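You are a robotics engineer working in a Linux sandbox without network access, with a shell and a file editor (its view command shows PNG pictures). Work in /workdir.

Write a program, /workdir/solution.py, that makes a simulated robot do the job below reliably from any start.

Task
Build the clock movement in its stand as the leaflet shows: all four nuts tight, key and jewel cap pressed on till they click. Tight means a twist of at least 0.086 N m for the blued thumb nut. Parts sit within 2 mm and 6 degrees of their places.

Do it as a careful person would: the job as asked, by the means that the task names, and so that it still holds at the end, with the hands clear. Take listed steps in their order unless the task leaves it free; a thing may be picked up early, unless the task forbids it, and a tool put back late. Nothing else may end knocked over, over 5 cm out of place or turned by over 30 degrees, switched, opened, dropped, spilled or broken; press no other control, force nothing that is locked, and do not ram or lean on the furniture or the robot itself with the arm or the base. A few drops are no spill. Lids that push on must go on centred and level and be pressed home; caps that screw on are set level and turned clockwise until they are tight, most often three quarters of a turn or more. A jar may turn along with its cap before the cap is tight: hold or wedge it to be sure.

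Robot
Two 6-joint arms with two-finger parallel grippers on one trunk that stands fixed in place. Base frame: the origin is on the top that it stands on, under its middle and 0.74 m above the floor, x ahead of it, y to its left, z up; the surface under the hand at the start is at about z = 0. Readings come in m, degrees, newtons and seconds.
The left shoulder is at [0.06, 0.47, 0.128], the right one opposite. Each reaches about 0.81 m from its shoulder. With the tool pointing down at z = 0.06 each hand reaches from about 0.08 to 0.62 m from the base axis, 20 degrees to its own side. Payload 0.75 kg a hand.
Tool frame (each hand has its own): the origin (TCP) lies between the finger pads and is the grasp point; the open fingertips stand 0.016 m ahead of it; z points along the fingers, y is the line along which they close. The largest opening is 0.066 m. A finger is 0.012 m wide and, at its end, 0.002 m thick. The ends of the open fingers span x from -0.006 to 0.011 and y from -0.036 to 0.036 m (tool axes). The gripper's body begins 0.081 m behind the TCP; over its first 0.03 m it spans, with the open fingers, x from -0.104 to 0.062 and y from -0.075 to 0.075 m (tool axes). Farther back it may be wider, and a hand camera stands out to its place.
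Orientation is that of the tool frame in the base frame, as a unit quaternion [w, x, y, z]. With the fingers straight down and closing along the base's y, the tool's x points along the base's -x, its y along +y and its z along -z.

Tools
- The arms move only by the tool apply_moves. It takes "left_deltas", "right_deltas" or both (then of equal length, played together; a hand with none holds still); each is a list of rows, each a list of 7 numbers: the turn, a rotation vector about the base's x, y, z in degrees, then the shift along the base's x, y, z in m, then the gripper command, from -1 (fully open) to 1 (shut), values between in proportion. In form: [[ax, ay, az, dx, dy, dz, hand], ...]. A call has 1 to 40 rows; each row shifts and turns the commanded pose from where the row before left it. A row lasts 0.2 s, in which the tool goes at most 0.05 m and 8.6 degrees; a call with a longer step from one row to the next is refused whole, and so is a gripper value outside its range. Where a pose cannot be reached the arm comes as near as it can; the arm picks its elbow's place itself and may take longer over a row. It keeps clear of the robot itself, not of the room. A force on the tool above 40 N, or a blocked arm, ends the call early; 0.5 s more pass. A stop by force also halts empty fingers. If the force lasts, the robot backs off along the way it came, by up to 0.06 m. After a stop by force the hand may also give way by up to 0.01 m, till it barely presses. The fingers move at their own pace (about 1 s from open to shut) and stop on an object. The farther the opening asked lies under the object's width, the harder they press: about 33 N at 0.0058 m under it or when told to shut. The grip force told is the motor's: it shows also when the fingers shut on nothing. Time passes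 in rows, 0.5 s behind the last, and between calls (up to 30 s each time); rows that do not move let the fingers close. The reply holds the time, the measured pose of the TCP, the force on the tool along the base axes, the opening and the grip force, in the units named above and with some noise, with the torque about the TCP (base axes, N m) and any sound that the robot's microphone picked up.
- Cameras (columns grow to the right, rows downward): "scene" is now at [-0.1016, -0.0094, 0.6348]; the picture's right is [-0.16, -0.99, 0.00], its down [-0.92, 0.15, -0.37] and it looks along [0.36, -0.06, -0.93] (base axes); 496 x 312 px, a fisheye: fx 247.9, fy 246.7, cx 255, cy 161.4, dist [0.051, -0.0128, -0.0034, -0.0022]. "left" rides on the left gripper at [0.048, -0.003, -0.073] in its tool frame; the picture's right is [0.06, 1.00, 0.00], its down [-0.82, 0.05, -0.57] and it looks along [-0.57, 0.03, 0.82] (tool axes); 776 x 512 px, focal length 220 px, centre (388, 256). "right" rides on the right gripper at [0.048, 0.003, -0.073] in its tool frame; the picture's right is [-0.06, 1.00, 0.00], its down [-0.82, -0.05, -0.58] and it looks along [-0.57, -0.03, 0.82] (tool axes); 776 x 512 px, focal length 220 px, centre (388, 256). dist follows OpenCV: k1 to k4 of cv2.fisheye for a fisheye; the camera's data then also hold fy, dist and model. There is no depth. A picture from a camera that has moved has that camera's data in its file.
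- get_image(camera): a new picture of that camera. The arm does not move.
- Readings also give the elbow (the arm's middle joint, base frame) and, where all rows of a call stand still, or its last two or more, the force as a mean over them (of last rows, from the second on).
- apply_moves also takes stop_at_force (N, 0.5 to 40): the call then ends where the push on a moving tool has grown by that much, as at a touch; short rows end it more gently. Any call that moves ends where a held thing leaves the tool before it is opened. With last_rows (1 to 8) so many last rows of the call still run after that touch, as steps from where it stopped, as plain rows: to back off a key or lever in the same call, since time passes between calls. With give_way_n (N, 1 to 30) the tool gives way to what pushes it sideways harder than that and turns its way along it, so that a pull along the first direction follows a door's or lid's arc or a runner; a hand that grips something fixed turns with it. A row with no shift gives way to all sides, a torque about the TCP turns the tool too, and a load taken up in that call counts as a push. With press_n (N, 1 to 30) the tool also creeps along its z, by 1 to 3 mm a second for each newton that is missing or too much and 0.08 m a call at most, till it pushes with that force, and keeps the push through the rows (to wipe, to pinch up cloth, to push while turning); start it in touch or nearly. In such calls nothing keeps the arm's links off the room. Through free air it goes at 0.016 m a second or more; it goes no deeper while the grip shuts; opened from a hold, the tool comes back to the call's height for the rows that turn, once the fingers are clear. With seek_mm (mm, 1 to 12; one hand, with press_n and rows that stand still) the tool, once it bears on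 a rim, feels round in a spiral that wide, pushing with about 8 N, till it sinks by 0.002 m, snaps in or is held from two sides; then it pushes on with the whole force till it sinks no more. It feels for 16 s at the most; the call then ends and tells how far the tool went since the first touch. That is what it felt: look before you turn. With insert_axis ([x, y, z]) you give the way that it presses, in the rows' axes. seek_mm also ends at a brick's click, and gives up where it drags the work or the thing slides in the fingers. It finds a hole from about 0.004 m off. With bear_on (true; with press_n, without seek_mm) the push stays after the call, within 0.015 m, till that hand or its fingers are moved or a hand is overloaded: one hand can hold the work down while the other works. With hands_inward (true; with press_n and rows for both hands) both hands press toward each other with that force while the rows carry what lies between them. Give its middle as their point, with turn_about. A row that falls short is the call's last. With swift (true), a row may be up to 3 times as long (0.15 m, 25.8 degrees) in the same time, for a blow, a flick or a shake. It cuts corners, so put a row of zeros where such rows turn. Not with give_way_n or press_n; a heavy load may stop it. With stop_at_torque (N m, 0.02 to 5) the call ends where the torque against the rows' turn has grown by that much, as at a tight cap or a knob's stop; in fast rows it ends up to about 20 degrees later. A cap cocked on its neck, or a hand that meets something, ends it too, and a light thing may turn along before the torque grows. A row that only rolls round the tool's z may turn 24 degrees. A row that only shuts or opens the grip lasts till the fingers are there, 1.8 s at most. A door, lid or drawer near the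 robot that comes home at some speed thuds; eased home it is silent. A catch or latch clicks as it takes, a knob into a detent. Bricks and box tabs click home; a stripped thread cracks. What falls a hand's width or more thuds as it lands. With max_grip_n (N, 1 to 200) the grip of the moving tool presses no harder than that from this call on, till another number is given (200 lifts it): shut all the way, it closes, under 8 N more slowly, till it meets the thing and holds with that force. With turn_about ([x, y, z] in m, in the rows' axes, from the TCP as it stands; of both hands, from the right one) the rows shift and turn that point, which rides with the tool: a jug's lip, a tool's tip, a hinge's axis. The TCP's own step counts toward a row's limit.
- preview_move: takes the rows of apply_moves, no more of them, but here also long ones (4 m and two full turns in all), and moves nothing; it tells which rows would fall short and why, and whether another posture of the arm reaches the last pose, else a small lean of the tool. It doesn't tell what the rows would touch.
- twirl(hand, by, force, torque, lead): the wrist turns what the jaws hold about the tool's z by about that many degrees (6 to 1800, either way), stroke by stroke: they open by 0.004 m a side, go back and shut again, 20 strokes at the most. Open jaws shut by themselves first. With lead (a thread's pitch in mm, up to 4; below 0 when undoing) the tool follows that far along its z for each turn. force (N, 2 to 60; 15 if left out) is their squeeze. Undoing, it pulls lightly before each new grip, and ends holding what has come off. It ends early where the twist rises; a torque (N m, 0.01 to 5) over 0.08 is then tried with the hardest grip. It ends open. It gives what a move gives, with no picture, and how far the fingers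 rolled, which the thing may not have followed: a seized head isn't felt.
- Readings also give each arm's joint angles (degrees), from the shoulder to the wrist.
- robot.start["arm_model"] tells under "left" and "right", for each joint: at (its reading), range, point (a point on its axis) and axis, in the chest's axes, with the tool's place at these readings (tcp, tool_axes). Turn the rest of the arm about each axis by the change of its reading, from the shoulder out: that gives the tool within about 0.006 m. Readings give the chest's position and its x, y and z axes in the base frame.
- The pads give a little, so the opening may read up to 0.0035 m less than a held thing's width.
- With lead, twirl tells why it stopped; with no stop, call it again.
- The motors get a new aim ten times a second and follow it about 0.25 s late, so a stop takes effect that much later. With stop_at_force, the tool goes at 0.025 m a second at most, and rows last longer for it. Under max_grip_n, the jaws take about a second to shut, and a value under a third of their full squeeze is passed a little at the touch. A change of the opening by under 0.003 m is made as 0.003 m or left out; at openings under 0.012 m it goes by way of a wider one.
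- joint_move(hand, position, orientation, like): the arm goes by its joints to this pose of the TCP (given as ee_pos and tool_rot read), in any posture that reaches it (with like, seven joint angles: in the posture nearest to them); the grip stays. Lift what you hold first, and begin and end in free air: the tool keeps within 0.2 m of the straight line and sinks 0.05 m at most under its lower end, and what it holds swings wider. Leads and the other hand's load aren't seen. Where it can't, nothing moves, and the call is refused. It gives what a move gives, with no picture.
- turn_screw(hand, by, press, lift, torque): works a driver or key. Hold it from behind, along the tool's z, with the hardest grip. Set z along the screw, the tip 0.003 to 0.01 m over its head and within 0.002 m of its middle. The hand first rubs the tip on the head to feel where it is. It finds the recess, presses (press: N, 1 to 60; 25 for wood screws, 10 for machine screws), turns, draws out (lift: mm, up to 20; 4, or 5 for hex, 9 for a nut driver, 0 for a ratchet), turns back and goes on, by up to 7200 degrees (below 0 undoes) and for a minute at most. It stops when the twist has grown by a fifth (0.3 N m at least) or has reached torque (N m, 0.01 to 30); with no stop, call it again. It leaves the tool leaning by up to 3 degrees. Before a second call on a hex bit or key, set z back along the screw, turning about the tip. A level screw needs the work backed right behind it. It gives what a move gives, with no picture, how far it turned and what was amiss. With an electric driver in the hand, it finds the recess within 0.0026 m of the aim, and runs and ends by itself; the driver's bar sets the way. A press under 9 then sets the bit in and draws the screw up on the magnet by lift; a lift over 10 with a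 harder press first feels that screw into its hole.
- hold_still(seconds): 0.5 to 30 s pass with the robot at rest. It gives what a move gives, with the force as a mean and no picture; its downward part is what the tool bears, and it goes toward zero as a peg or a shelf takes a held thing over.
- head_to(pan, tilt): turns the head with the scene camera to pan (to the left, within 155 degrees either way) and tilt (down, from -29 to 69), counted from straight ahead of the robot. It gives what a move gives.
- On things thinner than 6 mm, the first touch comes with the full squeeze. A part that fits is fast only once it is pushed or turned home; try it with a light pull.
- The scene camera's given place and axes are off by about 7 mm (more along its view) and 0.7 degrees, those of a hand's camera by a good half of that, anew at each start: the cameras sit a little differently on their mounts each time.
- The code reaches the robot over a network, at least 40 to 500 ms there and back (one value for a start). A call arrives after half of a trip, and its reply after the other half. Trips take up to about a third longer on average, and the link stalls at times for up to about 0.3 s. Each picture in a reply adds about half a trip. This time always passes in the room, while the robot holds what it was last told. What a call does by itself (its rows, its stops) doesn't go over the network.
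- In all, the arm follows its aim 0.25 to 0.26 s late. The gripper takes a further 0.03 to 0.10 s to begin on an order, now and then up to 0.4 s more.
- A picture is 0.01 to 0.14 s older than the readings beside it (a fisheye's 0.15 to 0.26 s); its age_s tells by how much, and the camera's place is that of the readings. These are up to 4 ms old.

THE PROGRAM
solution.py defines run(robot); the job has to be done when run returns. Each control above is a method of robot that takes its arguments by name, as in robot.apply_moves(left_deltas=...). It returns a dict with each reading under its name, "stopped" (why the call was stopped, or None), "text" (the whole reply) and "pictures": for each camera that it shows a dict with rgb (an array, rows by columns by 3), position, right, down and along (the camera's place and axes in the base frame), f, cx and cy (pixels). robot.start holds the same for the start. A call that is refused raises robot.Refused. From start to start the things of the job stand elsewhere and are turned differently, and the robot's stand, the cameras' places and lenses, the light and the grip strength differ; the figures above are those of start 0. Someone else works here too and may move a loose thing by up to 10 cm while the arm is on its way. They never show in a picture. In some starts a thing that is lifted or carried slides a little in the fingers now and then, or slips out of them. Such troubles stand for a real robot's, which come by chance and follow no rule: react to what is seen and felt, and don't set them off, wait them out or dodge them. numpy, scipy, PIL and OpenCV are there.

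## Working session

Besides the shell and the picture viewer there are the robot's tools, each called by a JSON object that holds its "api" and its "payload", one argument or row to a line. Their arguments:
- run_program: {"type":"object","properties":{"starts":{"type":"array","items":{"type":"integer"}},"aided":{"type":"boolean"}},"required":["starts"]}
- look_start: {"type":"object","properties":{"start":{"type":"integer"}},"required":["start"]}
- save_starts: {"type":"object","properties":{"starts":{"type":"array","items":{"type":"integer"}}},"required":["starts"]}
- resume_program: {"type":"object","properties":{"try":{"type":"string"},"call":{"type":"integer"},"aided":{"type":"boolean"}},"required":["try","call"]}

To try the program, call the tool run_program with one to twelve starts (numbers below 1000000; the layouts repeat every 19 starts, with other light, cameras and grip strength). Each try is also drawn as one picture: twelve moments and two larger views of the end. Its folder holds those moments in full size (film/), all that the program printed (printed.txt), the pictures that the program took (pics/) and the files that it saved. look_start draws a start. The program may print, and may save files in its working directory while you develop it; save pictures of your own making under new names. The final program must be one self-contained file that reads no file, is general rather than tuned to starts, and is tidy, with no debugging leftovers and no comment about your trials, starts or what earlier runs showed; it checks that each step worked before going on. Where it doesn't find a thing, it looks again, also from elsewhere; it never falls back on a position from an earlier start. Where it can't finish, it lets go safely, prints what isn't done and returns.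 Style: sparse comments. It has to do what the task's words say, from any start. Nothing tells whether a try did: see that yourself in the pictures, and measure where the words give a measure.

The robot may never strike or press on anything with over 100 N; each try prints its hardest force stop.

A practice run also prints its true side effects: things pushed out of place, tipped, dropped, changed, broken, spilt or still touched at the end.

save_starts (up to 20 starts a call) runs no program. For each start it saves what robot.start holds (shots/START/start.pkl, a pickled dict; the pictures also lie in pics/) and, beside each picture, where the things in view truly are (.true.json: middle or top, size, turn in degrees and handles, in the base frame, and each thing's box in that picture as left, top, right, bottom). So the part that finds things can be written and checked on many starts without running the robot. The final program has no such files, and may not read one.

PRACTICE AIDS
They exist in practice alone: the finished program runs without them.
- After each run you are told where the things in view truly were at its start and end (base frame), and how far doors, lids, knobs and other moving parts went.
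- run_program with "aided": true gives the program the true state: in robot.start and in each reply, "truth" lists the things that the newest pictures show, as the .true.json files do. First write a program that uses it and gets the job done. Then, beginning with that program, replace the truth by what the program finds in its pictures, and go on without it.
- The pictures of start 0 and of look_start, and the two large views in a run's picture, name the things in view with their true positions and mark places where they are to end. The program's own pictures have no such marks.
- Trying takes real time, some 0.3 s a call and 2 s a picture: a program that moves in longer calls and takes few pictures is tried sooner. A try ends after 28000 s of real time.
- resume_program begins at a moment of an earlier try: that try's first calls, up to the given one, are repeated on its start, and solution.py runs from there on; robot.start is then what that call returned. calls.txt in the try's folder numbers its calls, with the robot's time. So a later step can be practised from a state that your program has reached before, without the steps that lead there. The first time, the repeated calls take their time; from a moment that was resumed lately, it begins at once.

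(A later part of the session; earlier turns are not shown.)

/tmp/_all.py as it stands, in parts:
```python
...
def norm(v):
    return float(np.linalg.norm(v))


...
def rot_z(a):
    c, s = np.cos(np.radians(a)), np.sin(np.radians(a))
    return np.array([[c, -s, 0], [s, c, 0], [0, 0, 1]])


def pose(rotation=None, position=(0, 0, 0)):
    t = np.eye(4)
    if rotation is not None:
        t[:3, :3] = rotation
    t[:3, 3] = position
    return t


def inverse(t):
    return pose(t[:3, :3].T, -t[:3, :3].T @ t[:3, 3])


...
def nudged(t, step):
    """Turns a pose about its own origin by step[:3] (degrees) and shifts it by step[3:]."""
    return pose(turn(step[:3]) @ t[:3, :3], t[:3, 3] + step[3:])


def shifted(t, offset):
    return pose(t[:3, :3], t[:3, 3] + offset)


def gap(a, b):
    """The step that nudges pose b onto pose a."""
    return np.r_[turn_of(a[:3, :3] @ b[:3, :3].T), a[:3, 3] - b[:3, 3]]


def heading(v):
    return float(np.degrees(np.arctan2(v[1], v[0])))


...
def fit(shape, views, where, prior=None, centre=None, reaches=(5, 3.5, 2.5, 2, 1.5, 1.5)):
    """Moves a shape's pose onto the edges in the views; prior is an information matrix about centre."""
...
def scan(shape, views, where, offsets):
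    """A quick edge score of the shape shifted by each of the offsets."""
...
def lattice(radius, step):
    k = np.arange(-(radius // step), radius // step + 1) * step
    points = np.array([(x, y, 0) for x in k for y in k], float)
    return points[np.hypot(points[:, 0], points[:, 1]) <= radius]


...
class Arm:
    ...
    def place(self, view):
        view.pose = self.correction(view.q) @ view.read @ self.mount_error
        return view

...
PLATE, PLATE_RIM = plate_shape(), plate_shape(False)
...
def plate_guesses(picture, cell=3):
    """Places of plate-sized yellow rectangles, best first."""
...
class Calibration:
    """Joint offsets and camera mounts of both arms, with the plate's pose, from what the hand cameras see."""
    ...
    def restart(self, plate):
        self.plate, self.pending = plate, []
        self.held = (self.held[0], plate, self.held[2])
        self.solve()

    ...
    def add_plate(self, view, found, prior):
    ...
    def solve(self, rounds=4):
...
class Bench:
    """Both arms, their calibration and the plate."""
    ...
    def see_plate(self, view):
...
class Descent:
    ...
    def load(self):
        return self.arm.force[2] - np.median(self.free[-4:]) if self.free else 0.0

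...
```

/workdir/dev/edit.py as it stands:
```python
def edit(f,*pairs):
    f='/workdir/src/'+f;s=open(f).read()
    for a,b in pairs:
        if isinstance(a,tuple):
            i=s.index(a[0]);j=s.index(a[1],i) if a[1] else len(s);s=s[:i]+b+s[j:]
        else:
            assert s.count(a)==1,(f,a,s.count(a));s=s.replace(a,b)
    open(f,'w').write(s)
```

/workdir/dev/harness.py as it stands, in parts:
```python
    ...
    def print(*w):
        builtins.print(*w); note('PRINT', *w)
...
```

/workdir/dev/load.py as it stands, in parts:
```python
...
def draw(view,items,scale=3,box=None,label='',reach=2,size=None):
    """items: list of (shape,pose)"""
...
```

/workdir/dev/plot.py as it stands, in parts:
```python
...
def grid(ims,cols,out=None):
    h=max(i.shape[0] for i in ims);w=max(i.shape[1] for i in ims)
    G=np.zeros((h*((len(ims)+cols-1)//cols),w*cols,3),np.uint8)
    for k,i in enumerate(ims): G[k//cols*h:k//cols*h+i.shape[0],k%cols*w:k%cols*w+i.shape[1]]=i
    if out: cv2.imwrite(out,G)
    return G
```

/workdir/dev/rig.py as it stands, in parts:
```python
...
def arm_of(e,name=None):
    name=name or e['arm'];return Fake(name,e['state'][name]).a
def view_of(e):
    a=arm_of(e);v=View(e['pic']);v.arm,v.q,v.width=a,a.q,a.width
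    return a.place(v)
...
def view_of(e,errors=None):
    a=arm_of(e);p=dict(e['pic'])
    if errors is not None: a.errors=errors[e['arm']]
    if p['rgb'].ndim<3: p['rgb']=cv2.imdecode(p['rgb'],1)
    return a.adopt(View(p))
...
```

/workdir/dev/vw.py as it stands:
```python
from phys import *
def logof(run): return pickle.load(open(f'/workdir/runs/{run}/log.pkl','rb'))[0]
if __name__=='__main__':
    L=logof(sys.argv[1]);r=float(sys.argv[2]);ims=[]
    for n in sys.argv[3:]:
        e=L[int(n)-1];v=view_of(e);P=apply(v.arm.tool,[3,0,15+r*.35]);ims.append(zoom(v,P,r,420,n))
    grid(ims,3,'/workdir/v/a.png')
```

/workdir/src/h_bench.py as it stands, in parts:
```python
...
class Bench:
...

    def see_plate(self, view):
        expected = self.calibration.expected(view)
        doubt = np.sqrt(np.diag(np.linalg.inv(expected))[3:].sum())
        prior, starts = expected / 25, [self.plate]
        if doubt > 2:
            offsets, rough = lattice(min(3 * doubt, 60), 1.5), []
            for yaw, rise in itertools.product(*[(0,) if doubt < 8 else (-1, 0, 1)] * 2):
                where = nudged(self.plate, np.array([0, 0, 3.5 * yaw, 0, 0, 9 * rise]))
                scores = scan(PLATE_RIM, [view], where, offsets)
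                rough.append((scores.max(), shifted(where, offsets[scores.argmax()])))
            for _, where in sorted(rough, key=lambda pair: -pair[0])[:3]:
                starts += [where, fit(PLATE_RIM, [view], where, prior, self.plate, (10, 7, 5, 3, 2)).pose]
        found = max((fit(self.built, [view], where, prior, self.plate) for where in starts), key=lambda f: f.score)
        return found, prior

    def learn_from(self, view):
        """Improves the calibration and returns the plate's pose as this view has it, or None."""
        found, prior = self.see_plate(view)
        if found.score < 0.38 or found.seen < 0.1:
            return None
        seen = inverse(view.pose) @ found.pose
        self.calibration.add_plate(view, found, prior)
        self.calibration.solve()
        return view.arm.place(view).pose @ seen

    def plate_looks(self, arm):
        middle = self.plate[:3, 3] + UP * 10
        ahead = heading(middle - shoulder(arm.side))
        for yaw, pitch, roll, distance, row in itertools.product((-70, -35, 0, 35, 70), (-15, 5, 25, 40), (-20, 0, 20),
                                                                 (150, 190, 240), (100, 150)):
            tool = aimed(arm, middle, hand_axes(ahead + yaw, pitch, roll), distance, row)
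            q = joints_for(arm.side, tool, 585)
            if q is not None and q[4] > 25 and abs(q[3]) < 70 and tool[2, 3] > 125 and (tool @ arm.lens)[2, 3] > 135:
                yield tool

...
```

```bash
cd /workdir; cat dev/phys.py | head -60; cat dev/rig.py | head -60; cat dev/build.py
```

```text
from rig import *
NAMES={'spring barrel':BARREL,'large clock wheel':LARGE,'medium clock wheel':MEDIUM,'small clock wheel':SMALL,'escape wheel':ESCAPE,'pallet anchor':ANCHOR,'brass pillar':PILLAR,'cross bridge':CROSS,'straight bridge':STRAIGHT,'blued thumb nut':NUT,'balance wheel':BALANCE,'ratchet wheel':RATCHET,'jewel cap':CAP,'winding key':KEY}
def true_pose(t):
    k=NAMES[t['name']];c=np.array(t['centre'])*1000
    R=rot_z(t['yaw'])@rot_x(t['tilt'] if t['tilt']>3 else 0);mid=(k.cloud.min(0)+k.cloud.max(0))/2
    return pose(R,c-R@mid)
def true_parts(things): return [Part(NAMES[t['name']],true_pose(t)) for t in things if t['name'] in NAMES]
def true_ground(things):
    H=np.zeros(MAP_SIZE,np.float32)
    for t in things:
        c=np.array(t['centre'])*1000;s=np.array(t['size'])*500;T=pose(rot_z(t['yaw']),(c[0],c[1],0))
        if 'board' in t['name'] or 'rest' in t['name'] or 'leaflet' in t['name']:
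            P=np.array([(x,y,0) for x in np.arange(-s[0],s[0],.7) for y in np.arange(-s[1],s[1],.7)])
            P[:,2]=8 if 'leaflet' not in t['name'] else 265*(1-np.abs(P[:,1])/s[1]);stamp(H,apply(T,P))
    for c,r,h in (((0,0),45,600),((60,470),105,150),((60,-470),105,150)): stamp(H,lattice(r,1.)+[*c,h])
    return H
def calibrated(b,key):
    import os
    f=f'/workdir/dev/cal_{key}.pkl';C=b.calibration
    if os.path.exists(f):
        C.held=pickle.load(open(f,'rb'));C.plate=C.held[1];C.cover=C.held[2]
        for a in b.arms: a.errors=C.held[0][C.columns(a)].copy()
    else: b.calibrate();pickle.dump(C.held,open(f,'wb'))
SHOTS=[]
def shot(v,items,label='',size=390):
    SHOTS.append(draw(v,items,size=size,label=label))
def flush(name='shots'):
    for i in range(0,len(SHOTS),16): grid(SHOTS[i:i+16],4,f'{name}{i//16}.png')
def told(arm): return ' | '.join(l for l in arm.text.split('\n') if not l.startswith(('left','right','chest','head','time')))
def seated_fit(b,arm,kind,seat,spin=0):
    v=b.look(arm);P=b.learn_from(v);S=b.seat_pose(seat,P)@pose(rot_z(spin));res=[]
    for h in np.arange(-2,seat[3]-seat[2]+1,2.):
        G=fit(kind.shape,[v],shifted(S,UP*h),spread([1,1,5],[.3,.3,1.5]),reaches=(2.5,2,1.5,1.5));res.append((G.score,h,G))
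    G=max(res,key=lambda r:r[0])[2];print('  seated',P is not None,round(G.score,2),gap(inverse(S)@G.pose,np.eye(4)).round(1),'others',np.round([r[0] for r in res][::3],2))
    shot(v,[(kind.shape,G.pose)],kind.name);return G
def dev_job(robot,key,done=0):
    b=Hands(robot);record(b);calibrated(b,key)
    things=pickle.load(open(f'/workdir/runs/009_start{key}/log.pkl','rb'))[1];b.parts=true_parts(things);b.ground=true_ground(things)
    steps=[(k,s) for k in ORDER for s in k.seats]
    return b,steps
def choose(b,kind,seat):
    best=[]
    for part in b.parts:
        if part.kind is kind and part.seat is None:
            room=b.room(part)
            P=plans(b.arms,kind,Site(part.squared(),room,60,part.cloud()),Site(shifted(b.seat_pose(seat),UP*2*bool(kind.crown)),room,70),kind.spins)
            if P: best.append((P[0].cost,part,P[0]))
    return min(best,key=lambda k:k[0])[1:]
def mark(b,part,seat):
    part.seat=seat;part.pose=b.seat_pose(seat);b.built=b.built.joined(part.kind.shape,seat[:3],.5*(part.kind in (CROSS,STRAIGHT,NUT)))
def resumed(robot,key,n):
    b=Hands(robot);record(b);calibrated(b,key)
    things=pickle.load(open(f'/workdir/runs/009_start{key}/log.pkl','rb'))[1];b.parts=true_parts(things);b.ground=true_ground(things)
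    steps=[(k,s) for k in ORDER for s in k.seats]
    for kind,seat in steps[:n]: mark(b,choose(b,kind,seat)[0],seat)
    return b,steps[n:]
def quiet(*keep):
    import load
    load.note=lambda *w: print(*w) if w[0].strip() in keep else None
import sys;sys.path.insert(0,'/workdir/dev')
from load import *
class Rig:
    def __init__(s,robot,known=True):
        s.robot=robot;s.arms=[Arm(robot,n,s.reply) for n in('right','left')];s.R,s.L=s.arms;s.log=[]
        if known:
            s.R.errors=np.array([0.85,0.38,-0.85,-2.78,1.11,2.94,0.06,-0.29,0.19,-0.95,2.92,6.75])
            s.L.errors=np.array([-1.3,-0.14,0.2,1.45,1.84,1.6,0.2,0.1,-0.22,-0.12,0.06,-1.54])
    def reply(s,r):
        s.last=r
        for a in s.arms:a.take(r)
    def pic(s,a,tag=''):
        r=s.robot.get_image(camera=a.name);s.truth=r.get('truth')
        s.log.append(dict(tag=tag,arm=a.name,pic=r['pictures'][a.name],truth=r.get('truth'),state={b.name:dict(q=b.q,read=b.read,width=b.width,errors=b.errors.copy()) for b in s.arms}))
        v=View(r['pictures'][a.name]);v.arm,v.q,v.width=a,a.q,a.width
        return a.place(v)
    def save(s): pickle.dump(s.log,open('log.pkl','wb'))
class Fake:
    def __init__(s,name,st):
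        s.a=Arm.__new__(Arm);a=s.a;a.name=name;a.side=1 if name=='right' else -1;a.bias=np.zeros(3);a.looks=0;a.__dict__.update(st)
def arm_of(e,name=None):
    name=name or e['arm'];return Fake(name,e['state'][name]).a
def view_of(e):
    a=arm_of(e);v=View(e['pic']);v.arm,v.q,v.width=a,a.q,a.width
    return a.place(v)
def aim(a,P,R,d,row=150):
    u=a.lens[:3,:3]@unit([0,(row-256)/220,1])
    return pose(R,np.array(P,float)-R@(a.lens[:3,3]+d*u))
LOG=[]
def record(b):
    """log every hand picture of a Bench"""
    def look(s):
        r=s.robot.get_image(camera=s.name);p=dict(r['pictures'][s.name]);b.truth=r.get('truth')
        v=s.adopt(View(p));p['rgb']=cv2.imencode('.png',p['rgb'][:400])[1]
        LOG.append(dict(tag=getattr(b,'tag',''),arm=s.name,pic=p,truth=r.get('truth'),plate=b.plate.copy(),state={a.name:dict(q=a.q,read=a.read,width=a.width,errors=a.errors.copy()) for a in b.arms}))
        v.index=len(LOG)-1
        return v
    Arm.look=look
def save_log(extra=None): pickle.dump((LOG,extra),open('log.pkl','wb'))
def view_of(e,errors=None):
    a=arm_of(e);p=dict(e['pic'])
    if errors is not None: a.errors=errors[e['arm']]
    if p['rgb'].ndim<3: p['rgb']=cv2.imdecode(p['rgb'],1)
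    return a.adopt(View(p))
def zoom(v,P,r,size=380,label='',gamma=.8):
    c=v.project(np.array(P,float));d=apply(inverse(v.pose),P)[2];R=r*v.f/d;s=size/(2*R)
    M=np.array([[s,0,-(c[0]-R)*s],[0,s,-(c[1]-R)*s]]);im=cv2.warpAffine(v.rgb[...,::-1].copy(),M,(size,size),flags=cv2.INTER_CUBIC)
    im=(255*(im/255.)**gamma).astype(np.uint8);cv2.putText(im,label,(3,14),0,0.5,(0,0,255));return im
import glob,sys,ast,re
src='\n\n'.join(open(f).read() for f in sorted(glob.glob('/workdir/src/*.py')))
mode=sys.argv[1]
if mode=='final':
    lines=src.split('\n');drop=set()
    for n in ast.walk(ast.parse(src)):
        if isinstance(n,ast.Expr) and isinstance(n.value,ast.Call) and getattr(n.value.func,'id','')=='note': drop|=set(range(n.lineno-1,n.end_lineno))
        if isinstance(n,ast.FunctionDef) and n.name=='note': drop|=set(range(n.lineno-1,n.end_lineno+2))
    src='\n'.join(l for i,l in enumerate(lines) if i not in drop)
else:
    h=open('/workdir/dev/harness.py').read()
    src+=h.replace('    #EXTRA\n',open(f'/workdir/dev/{mode}.py').read() if mode!='dev' else '')
compile(src,'solution.py','exec');open('/workdir/solution.py','w').write(src);print(mode,src.count('\n'),'lines')
```

```bash
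cd /workdir/dev; cat > /tmp/f1.py <<'E'
import sys;sys.path.insert(0,'/workdir/dev')
from vw import *
import json
from PIL import Image
run=sys.argv[1]
L,T=pickle.load(open(f'/workdir/runs/{run}/log.pkl','rb'))
for t in T:
    if 'plate' in t['name'] or 'stand' in t['name']: print(t['name'],t['centre'],t['yaw'])
for f in sorted(glob.glob(f'/workdir/runs/{run}/pics/*scene.json'))[1:]:
    p=json.load(open(f));p['rgb']=np.array(Image.open(f[:-4]+'png').convert('RGB'))
    G=plate_guesses(p);print([(g[:2,3],round(heading(g[:,0]))) for g in G])
    if 'first' not in globals(): first=G[0]
for e in L[:5]: print(e['arm'],e['state'][e['arm']]['errors'])
b=Bench.__new__(Bench);e=L[4];v=view_of(e);other=arm_of(e,'left');b.arms=[v.arm,other];b.calibration=Calibration(b.arms);b.built=PLATE
held,_=pickle.load(open(f'/workdir/runs/{run}/state.pkl','rb'));b.calibration.held=held
ims=[]
for half in (0,180):
    b.calibration.restart(first@pose(rot_z(half)))
    F,prior=b.see_plate(v);print(half,F.score,F.seen,F.pose[:3,3],heading(F.pose[:,0]),np.sqrt(np.diag(np.linalg.inv(prior*25))))
    ims+=[draw(v,[(PLATE,b.plate)],box=(200,0,650,260),scale=1.6),draw(v,[(PLATE,F.pose)],box=(200,0,650,260),scale=1.6)]
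grid(ims,2,'/workdir/v/a.png')
E
python /tmp/f1.py 037_start107; python /tmp/f1.py 037_start106
```

```text
[(array([258., -41.]), 90), (array([ 522., -230.]), 90), (array([300., 241.]), 0)]
[(array([255., -35.]), 90), (array([297., 247.]), 0), (array([ 252., -230.]), 90)]
[(array([264., -47.]), 90), (array([ 531., -233.]), 93), (array([306., 235.]), 0)]
right [0. 0. 0. 0. 0. 0. 0. 0. 0. 0. 0. 0.]
right [ 0.    0.    0.    0.    0.    0.   -0.36  0.21  0.    0.63  3.28 -0.77]
left [0. 0. 0. 0. 0. 0. 0. 0. 0. 0. 0. 0.]
left [ 0.    0.    0.    0.    0.    0.   -0.14  0.35  0.64 -1.22  0.49 -0.77]
right [ 0.    0.    0.    0.    0.    0.   -0.41  0.25  0.    0.57  3.21 -0.77]
0 0.22593254980046684 0.7307789377582247 [242.22 -37.36  18.99] 91.15997071212789 [ 4.26  2.64  8.75 46.31 46.58 25.92]
180 0.22415030146659448 0.7170103723438808 [244.03 -39.17  12.85] -87.84102252376424 [ 4.26  2.64  8.75 46.31 46.58 25.92]
[(array([312.,   4.]), 93), (array([354., 283.]), 0), (array([ 312., -224.]), 90)]
[(array([315.,   7.]), 93), (array([357., 289.]), 0), (array([ 315., -221.]), 90)]
[(array([312.,  -2.]), 93), (array([387., 241.]), 93), (array([ 312., -233.]), 90)]
right [0. 0. 0. 0. 0. 0. 0. 0. 0. 0. 0. 0.]
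right [ 0.    0.    0.    0.    0.    0.   -0.15 -0.26  0.5   0.68  3.69  0.9 ]
left [0. 0. 0. 0. 0. 0. 0. 0. 0. 0. 0. 0.]
left [ 0.    0.    0.    0.    0.    0.   -0.1   0.06 -0.27 -0.52 -0.23  8.75]
right [ 0.    0.    0.    0.    0.    0.   -0.15 -0.32  0.54  0.78  3.7   0.9 ]
0 0.2253634657972872 0.7392291095157811 [319.71   2.53  28.21] 89.43627535790692 [ 4.19  2.78  8.74 47.33 46.48 28.31]
180 0.2612138426091288 0.7594788006791741 [321.18   1.77  26.64] -88.7354491105964 [ 4.19  2.78  8.74 47.33 46.48 28.31]
```

View /workdir/v/a.png

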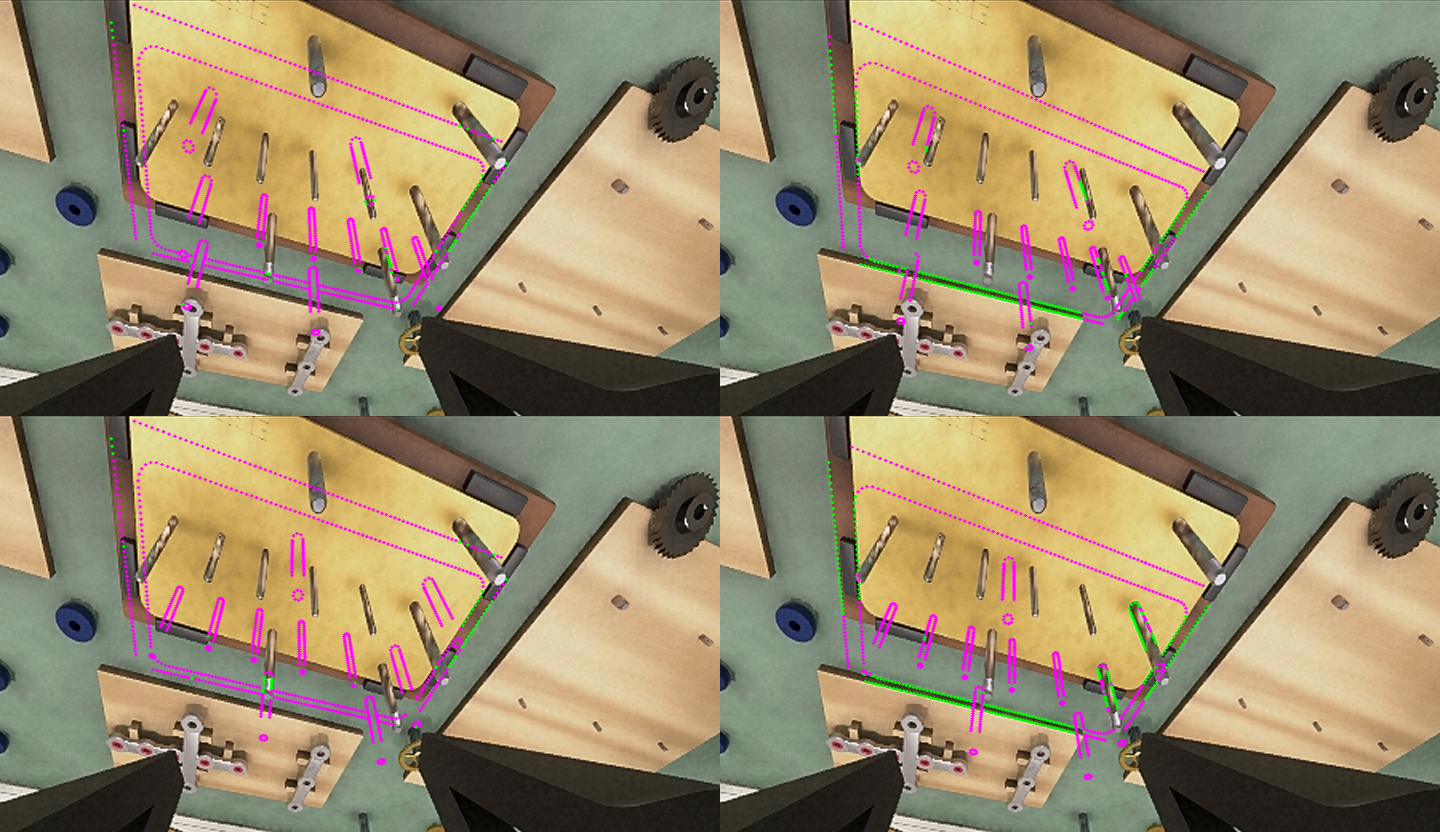

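```bash
cd /workdir/dev; grep -n "PLATE_RIM\|^PLATE\|def plate_shape" ../src/*.py | head; ls ../runs | tr '\n' ' '; cat > /tmp/f2.py <<'E'
import sys;sys.path.insert(0,'/workdir/dev')
from vw import *
S=[]
for run in sorted(os.listdir('/workdir/runs')) if 0 else sorted(p.split('/')[-2] for p in glob.glob('/workdir/runs/03*/log.pkl')):
    L=pickle.load(open(f'/workdir/runs/{run}/log.pkl','rb'))[0]
    if len(L)<40 or np.abs(L[0]['state']['right']['errors']).max()>0: continue
    err={n:s['errors'] for n,s in L[30]['state'].items()}
    first=[e for e in L[4:30] if e['arm']=='left'][0]
    S+=[(run,e,err,L[30]['plate']) for e in (L[4],first)]
    print(run,err['right'][:6].round(1),err['left'][:6].round(1))
pickle.dump(S,open('/tmp/firsts.pkl','wb'))
E
python /tmp/f2.py
```

```text
../src/d_shapes.py:1:PLATE_TOP = 24.0
../src/d_shapes.py:19:def plate_shape(pins=True):
../src/d_shapes.py:140:PLATE, PLATE_RIM = plate_shape(), plate_shape(False)
../src/h_bench.py:93:                scores = scan(PLATE_RIM, [view], where, offsets)
../src/h_bench.py:96:                starts += [where, fit(PLATE_RIM, [view], where, prior, self.plate, (10, 7, 5, 3, 2)).pose]
002_start4 003_start0 004_start0 005_start0 006_start0 007_start0 008_start0 008_start9 009_start6 009_start9 010_start6 011_start6 012_start6 013_start6 014_start6 015_start6 016_start6 017_start6 018_start6 019_start6 020_start6 021_start6 022_start6 023_start6 024_start21 024_start22 024_start23 024_start30 024_start31 024_start33 025_start50 025_start52 026_start6 026_start7 027_start11 027_start2 027_start6 027_start7 028_start11 028_start14 028_start3 028_start4 028_start6 028_start7 029_start1 029_start10 029_start12 029_start13 029_start5 029_start8 030_start8 031_start8 032_start0 032_start15 032_start16 032_start17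 032_start18 032_start9 033_start15 034_start1 034_start11 034_start2 034_start3 034_start6 034_start7 035_start0 035_start10 035_start13 035_start16 035_start5 035_start8 036_start0 036_start1 036_start13 036_start16 036_start5 036_start8 037_start106 037_start107 037_start109 037_start97 037_start98 037_start99 032_start0 [ 1.4  0.4 -0.9 -3.   1.2  3. ] [-0.9 -0.2  0.2  1.4  1.9  2.1]
032_start15 [-0.5 -0.  -0.3  1.8  0.4  2.8] [ 1.1  0.5 -0.5 -3.  -0.1  2.7]
032_start16 [-0.8 -0.2  0.   2.3 -1.5 -2.7] [-2.1 -0.4  0.1  3.4  2.5 -1.1]
032_start17 [-1.9 -0.1  0.1  3.1  2.5  3.2] [-0.  -0.3  0.3  1.5 -1.3 -0.3]
032_start18 [-1.1 -0.2  0.5 -0.1  0.8 -0.2] [-0.1  0.2 -0.5  3.3 -2.5  0.8]
032_start9 [ 0.2 -0.4  0.7  1.3 -2.  -0.7] [-0.9 -0.4  0.4 -0.5  2.6 -1.3]
034_start1 [ 0.   0.3 -0.3 -0.2  0.5 -0.4] [-0.9 -0.1  0.   3.  -0.3  3.6]
034_start11 [-0.3 -0.   0.4 -0.3  0.1  1.2] [ 0.7  0.3 -0.3 -0.8 -1.5  2.6]
034_start2 [ 1.1  0.1 -0.2 -0.7 -1.9 -1.4] [ 0.6 -0.1 -0.3 -3.   0.8  1.4]
034_start3 [ 1.   0.1 -0.2 -2.9 -0.3 -0.6] [-1.  -0.1 -0.4  2.1  0.8 -1.8]
034_start6 [-0.2 -0.1  0.2 -0.3  1.1 -3. ] [ 0.7 -0.1  0.6 -1.3 -1.   1.9]
034_start7 [-0.  -0.1  0.2  1.4  0.3 -4. ] [ 1.2  0.5  0.2 -3.6  1.2  0.6]
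035_start0 [ 1.4  0.4 -0.9 -3.1  1.2  2.9] [-0.9 -0.2  0.2  1.4  1.8  2. ]
035_start10 [ 1.2  0.2  0.1 -3.8 -0.1  4.2] [-0.7 -0.1  0.1  2.4 -0.7  0.2]
035_start13 [ 0.8 -0.1 -0.3 -1.3 -0.   1.3] [ 0.4  0.4 -0.4 -1.9  1.6 -1.7]
035_start16 [-0.9 -0.2  0.1  2.3 -1.5 -2.7] [-2.2 -0.4  0.1  3.4  2.5 -1.1]
035_start5 [ 0.6  0.5 -0.2 -3.   0.6 -1.1] [-1.8  0.1  0.2  5.1 -0.1 -0.5]
035_start8 [-0.5  0.  -0.3  0.8  0.5 -2.6] [-0.4 -0.2 -0.   1.   0.2  1.7]
036_start0 [ 1.4  0.4 -0.9 -3.1  1.2  3. ] [-0.9 -0.2  0.2  1.4  1.9  2.1]
036_start1 [ 0.   0.3 -0.3 -0.2  0.6 -0.4] [-0.9 -0.1  0.   3.  -0.4  3.6]
036_start13 [ 0.7 -0.1 -0.3 -1.3 -0.   1.3] [ 0.4  0.4 -0.4 -1.9  1.6 -1.7]
036_start16 [-0.9 -0.2  0.1  2.3 -1.5 -2.7] [-2.1 -0.3 -0.   3.4  2.5 -1.1]
036_start5 [ 0.6  0.5 -0.1 -3.   0.6 -1.1] [-1.8  0.   0.2  5.1 -0.2 -0.5]
036_start8 [-0.5  0.1 -0.3  0.8  0.5 -2.6] [-0.4 -0.2 -0.1  1.   0.2  1.7]
037_start109 [ 0.7  0.1 -0.2 -1.5 -0.6 -2.8] [-0.6  0.2 -0.4  1.7  0.  -2.4]
037_start97 [ 0.8  0.1 -0.2 -0.7 -1.9 -1.5] [ 0.8 -0.  -0.3 -2.9  0.8  1.2]
037_start98 [ 1.  -0.  -0.3 -2.8 -0.4 -0.5] [-0.8 -0.1 -0.3  2.1  0.8 -1.8]
037_start99 [-1.   0.1 -0.1  2.4 -2.2 -0. ] [-1.3  0.  -0.   3.1 -2.  -0.5]
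```

```bash
cd /workdir/dev; cat > /tmp/f3.py <<'E'
import sys;sys.path.insert(0,'/workdir/dev')
from vw import *
import json
from PIL import Image
S=pickle.load(open('/tmp/firsts.pkl','rb'))
for run,e,err,plate in S[::2]:
    print(run,'guess',e['plate'][:2,3],'final',plate[:3,3],end=' ')
    f=sorted(glob.glob(f'/workdir/runs/{run}/pics/*scene.json'))
    for g in f[:2]:
        p=json.load(open(g));p['rgb']=np.array(Image.open(g[:-4]+'png').convert('RGB'));print(plate_guesses(p)[0][:2,3],end=' ')
    print()
for run in ('037_start106','037_start107'):
  for g in sorted(glob.glob(f'/workdir/runs/{run}/pics/*scene.json')):
    p=json.load(open(g));print(p if '014' in g else '');p['rgb']=np.array(Image.open(g[:-4]+'png').convert('RGB'));print(run,plate_guesses(p)[0][:2,3],end=' ')
E
python /tmp/f3.py
```

```text
032_start0 guess [0. 0.] final [286.84   0.15  25.1 ] [297. -20.] [300. -20.] 
032_start15 guess [0. 0.] final [291.     1.68  24.74] [282.   4.] [279.   1.] 
032_start16 guess [0. 0.] final [294.59 -98.53  25.07] [ 297. -107.] [ 294. -107.] 
032_start17 guess [0. 0.] final [289.55  -1.89  24.58] [303.  -5.] [303.  -5.] 
032_start18 guess [0. 0.] final [294.29  -5.9   24.39] [303.   1.] [303.   1.] 
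032_start9 guess [0. 0.] final [240.41 -96.82  24.37] [ 255. -104.] [ 255. -107.] 
034_start1 guess [0. 0.] final [290.67  -1.51  24.39] [285.   1.] [285.   4.] 
034_start11 guess [0. 0.] final [292.27  -1.38  24.08] [297.  -8.] [300.  -8.] 
034_start2 guess [0. 0.] final [291.12   4.23  24.98] [288.   4.] [291.   1.] 
034_start3 guess [0. 0.] final [291.89  -0.76  25.4 ] [312.   1.] [315.   1.] 
034_start6 guess [0. 0.] final [287.97  -0.63  23.95] [288.  -5.] [291.  -5.] 
034_start7 guess [0. 0.] final [284.68 -98.56  23.86] [282. -89.] [285. -92.] 
035_start0 guess [0. 0.] final [287.06   0.14  25.09] [297. -20.] [300. -20.] 
035_start10 guess [0. 0.] final [290.75  -2.5   24.07] [285.  -5.] [285.  -5.] 
035_start13 guess [0. 0.] final [238.6  -48.96  25.08] [252. -41.] [249. -47.] 
035_start16 guess [0. 0.] final [294.7  -98.7   24.92] [ 297. -107.] [ 294. -107.] 
035_start5 guess [0. 0.] final [290.64 -52.66  23.8 ] [285. -44.] [285. -44.] 
035_start8 guess [0. 0.] final [ 290.53 -100.86   25.  ] [288. -92.] [285. -92.] 
036_start0 guess [0. 0.] final [286.91   0.28  25.12] [297. -20.] [300. -20.] 
036_start1 guess [0. 0.] final [290.49  -1.74  24.36] [285.   1.] [285.   4.] 
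036_start13 guess [0. 0.] final [238.88 -49.11  24.88] [252. -41.] [249. -47.] 
036_start16 guess [0. 0.] final [294.61 -98.8   24.93] [ 297. -107.] [ 294. -107.] 
036_start5 guess [0. 0.] final [290.56 -52.83  23.82] [285. -44.] [285. -44.] 
036_start8 guess [0. 0.] final [ 290.72 -100.97   24.91] [288. -92.] [285. -92.] 
037_start109 guess [0. 0.] final [291.55  -0.51  24.52] [303.   7.] [300.  10.] 
037_start97 guess [0. 0.] final [291.4    2.81  24.76] [297.   7.] [300.   4.] 
037_start98 guess [0. 0.] final [291.17  -1.14  24.69] [297.   4.] [297.   4.] 
037_start99 guess [0. 0.] final [ 300.35 -100.26   24.11] [ 297. -101.] [ 300. -101.] 

037_start106 [315.   4.] {'position': [-0.0971, -0.0001, 0.6376], 'right': [-0.0017, -1.0, 0.0], 'down': [-0.9129, 0.0015, -0.4082], 'along': [0.4082, -0.0007, -0.9129], 'f': 247.9, 'cx': 255.0, 'cy': 161.4, 'fy': 246.7, 'dist': [0.051, -0.0128, -0.0034, -0.0022], 'model': 'fisheye', 'age_s': 0.201}
037_start106 [312.   4.] 
037_start106 [315.   7.] 
037_start106 [312.  -2.] 
037_start107 [258. -41.] {'position': [-0.0973, 0.0, 0.6374], 'right': [0.0009, -1.0, 0.0], 'down': [-0.9141, -0.0009, -0.4055], 'along': [0.4055, 0.0004, -0.9141], 'f': 247.9, 'cx': 255.0, 'cy': 161.4, 'fy': 246.7, 'dist': [0.051, -0.0128, -0.0034, -0.0022], 'model': 'fisheye', 'age_s': 0.247}
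037_start107 [258. -41.] 
037_start107 [255. -35.] 
037_start107 [264. -47.] 
```

```bash
cd /workdir/dev; cat > /tmp/f4.py <<'E'
import sys;sys.path.insert(0,'/workdir/dev')
from vw import *
S=pickle.load(open('/tmp/firsts.pkl','rb'));rng=np.random.default_rng(int(sys.argv[1]));ok=n=0;t=time.time();bad=[];good=[];wrongway=[]
for run,e,err,plate in S[int(sys.argv[2])::int(sys.argv[3])]:
    v0=view_of(e,err);truth=inverse(v0.pose)@fit(PLATE,[v0],plate).pose
    errs={k:x+np.r_[rng.normal(size=6)*[1.5,.6,.6,3,2.5,3],np.zeros(6)] for k,x in err.items()}
    v=view_of(e,errs);b=Bench.__new__(Bench);o=arm_of(e,'left' if e['arm']=='right' else 'right');b.arms=[v.arm,o];b.calibration=Calibration(b.arms);b.built=PLATE
    b.calibration.held=(np.r_[v.arm.errors,o.errors],np.eye(4),b.calibration.cover)
    a=rng.uniform(0,7);d=rng.uniform(10,35)
    guess=pose(rot_z(heading(plate[:,0])+rng.normal()*2),(plate[0,3]+d*np.cos(a),plate[1,3]+d*np.sin(a),24))
    b.calibration.restart(guess);F,_=b.see_plate(v);miss=norm(gap(inverse(v.pose)@F.pose,truth)[3:]);off=norm(gap(inverse(v.pose)@guess,truth)[3:])
    n+=1;ok+=miss<3
    (good if miss<3 else bad).append((round(off),round(F.score,2)))
print(ok,n,round((time.time()-t)/n,1),'s  bad',[(int(a),float(b)) for a,b in bad],'min good',min(g[1] for g in good),'max off',max(g[0] for g in good))
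E
OMP_NUM_THREADS=1 python /tmp/f4.py 1 0 1
```

```text
34 56 0.4 s  bad [(52, 0.33), (68, 0.19), (56, 0.2), (42, 0.37), (56, 0.21), (22, 0.34), (39, 0.38), (67, 0.22), (40, 0.31), (26, 0.39), (15, 0.28), (28, 0.27), (42, 0.21), (32, 0.26), (52, 0.2), (41, 0.23), (62, 0.28), (25, 0.29), (46, 0.43), (63, 0.17), (53, 0.3), (18, 0.29)] min good 0.61 max off 47
```

```bash
cd /workdir/dev; python - <<'E'
from edit import edit
edit('h_bench.py',(('    def see_plate(self, view):','    def plate_looks'),'''    def see_plate(self, view):
        """The plate's fit to this view, the prior that it was made with, and whether it can be trusted."""
        expected = self.calibration.expected(view)
        cover = np.linalg.inv(expected)
        doubt = np.sqrt(np.diag(cover)[3:].sum())
        prior, rough, starts = expected / 25, [], [self.plate]
        if doubt > 2:
            offsets, wide = lattice(min(3 * doubt, 15), 1.5), (0,) if doubt < 8 else (-1, 0, 1)
            for step, yaw, rise in itertools.product(lattice(min(3 * doubt, 85), 20), wide, wide):
                likely = cover[:, 3:5] @ np.linalg.solve(cover[3:5, 3:5], step[:2])
                where = nudged(self.plate, likely + [0, 0, 4 * yaw, 0, 0, 12 * rise])
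                scores = scan(PLATE_RIM, [view], where, offsets)
                rough.append((scores.max(), shifted(where, offsets[scores.argmax()])))
            rough.sort(key=lambda pair: -pair[0])
            for _, where in rough[:1 if doubt < 8 else 30]:
                starts += [where, fit(PLATE_RIM, [view], where, prior, self.plate, (10, 7, 5, 3, 2)).pose]
        found = max((fit(self.built, [view], where, prior, self.plate) for where in starts), key=lambda f: f.score)
        return found, prior, found.score > (0.38 if doubt < 8 else 0.5) and found.seen > 0.1

    def learn_from(self, view):
        """Improves the calibration and returns the plate's pose as this view has it, or None."""
        found, prior, trusted = self.see_plate(view)
        if not trusted:
            return None
        seen = inverse(view.pose) @ found.pose
        self.calibration.add_plate(view, found, prior)
        self.calibration.solve()
        return view.arm.place(view).pose @ seen

'''))
E
grep -n "see_plate" ../src/*.py; sed -i 's/F,_=b.see_plate(v)/F,_,_=b.see_plate(v)/' /tmp/f4.py; (OMP_NUM_THREADS=1 python /tmp/f4.py 1 0 2 & OMP_NUM_THREADS=1 python /tmp/f4.py 2 1 2; wait)
```

```text
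../src/h_bench.py:85:    def see_plate(self, view):
../src/h_bench.py:106:        found, prior, trusted = self.see_plate(view)
../src/h_bench.py:137:                    scores.append(self.see_plate(view)[0].score)
28 28 2.5 s  bad [] min good 0.64 max off 68
28 28 2.6 s  bad [] min good 0.68 max off 69
```

```bash
cd /workdir/dev; sed -i 's/F,prior=b.see_plate(v)/F,prior,_=b.see_plate(v)/' /tmp/f1.py; python /tmp/f1.py 037_start107 | tail -2 | cut -c1-90; python /tmp/f1.py 037_start106 | tail -2 | cut -c1-90; python story.py 037_start98 'balance' 70 | cut -c1-220
```

```text
0 0.374293093740339 0.6699725588995846 [234.3  -36.55  27.4 ] 92.41498491274538 [ 4.26  2.
180 0.6628838642848541 0.6665062644534935 [234.4  -36.79  27.18] -87.44721205772454 [ 4.26
0 0.37305424682505894 0.6627230398888732 [287.6    0.28  25.53] 91.25465532601588 [ 4.19  
180 0.7469125536388584 0.6650614890448162 [287.4    1.06  25.94] -89.02441742418804 [ 4.19
234p balance [258 277 16] t1 l 0/20 c1.1 D s.83 s.82 z-0.3/0.3 STOP !is not in fingers. id0<[270 223 23] t28 .66|[270 223 23] t28 .68>
245p balance [270 223 23] t28 l 345/32 c1.6 D s.7 s.72 z-0.1/-0.1 SLIP !is not in fingers. id0<[273 221 22] t25 .58|[273 221 22] t25 .7>
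256p balance [273 221 22] t25 l 180/-22 c2.4 D s.89 s.9 z1.2/-0.5 SLIP !is not in fingers. id0<[277 225 26] t41 .63|[277 225 26] t41 .66>
267p balance [277 225 26] t41 l 165/-35 c2.7 D s.79 s.73 z-0.2/-1.0 SLIP !is not in fingers. id0<[357 427 26] t41 .22|> id0<|> id0<[513 225 9] t27 .23|> id1<[374 243 22] t109 .47 [253 490 34] t84 .28|[264 234 29] t63 .62
334p balance [264 234 29] t63 l 0/42 c4.3 D s.6 s.62 z-0.5/-0.8 SLIP !is not in fingers. id0<[356 429 26] t42 .2|> id0<|[263 238 30] t66 .57>
350p balance [263 238 30] t66 l 180/-10 c4.4 D s.69 s.67 z0.5/0.1 !is not in fingers. id1<|>
359p balance [261 223 18] t1 l 270/20 c4.0 D s.66 s.61 !lies other way up.
361p balance [260 224 21] t173 l 45/130 c26.2 >[167 121 28] 60 s.66 s.64 z-0.6/1.0 id1<|>
371p balance [157 124 6] t1 r 75/20 c0.7 D s.8 s.75 !lies other way up.
373p balance [157 124 4] t179 l 135/140 c29.2 >[167 62 30] 70 s.81 s.78 z0/0.3 !is not in fingers. id1<|>
381p balance [158 141 6] t1 r 60/32 c1.4 D s.76 s.73 !lies other way up.
383p balance [158 140 4] t179 l 300/-130 c29.9 >[168 96 23] 80 s.75 s.72 z-0.3/-0.6 !is not in fingers. id1<|> DRAG id1<|>
397p balance [186 199 6] t1 r 240/-35 c4.1 D s.82 s.83 !lies other way up. ##Stopped: the balance wheel could not be fitt
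```

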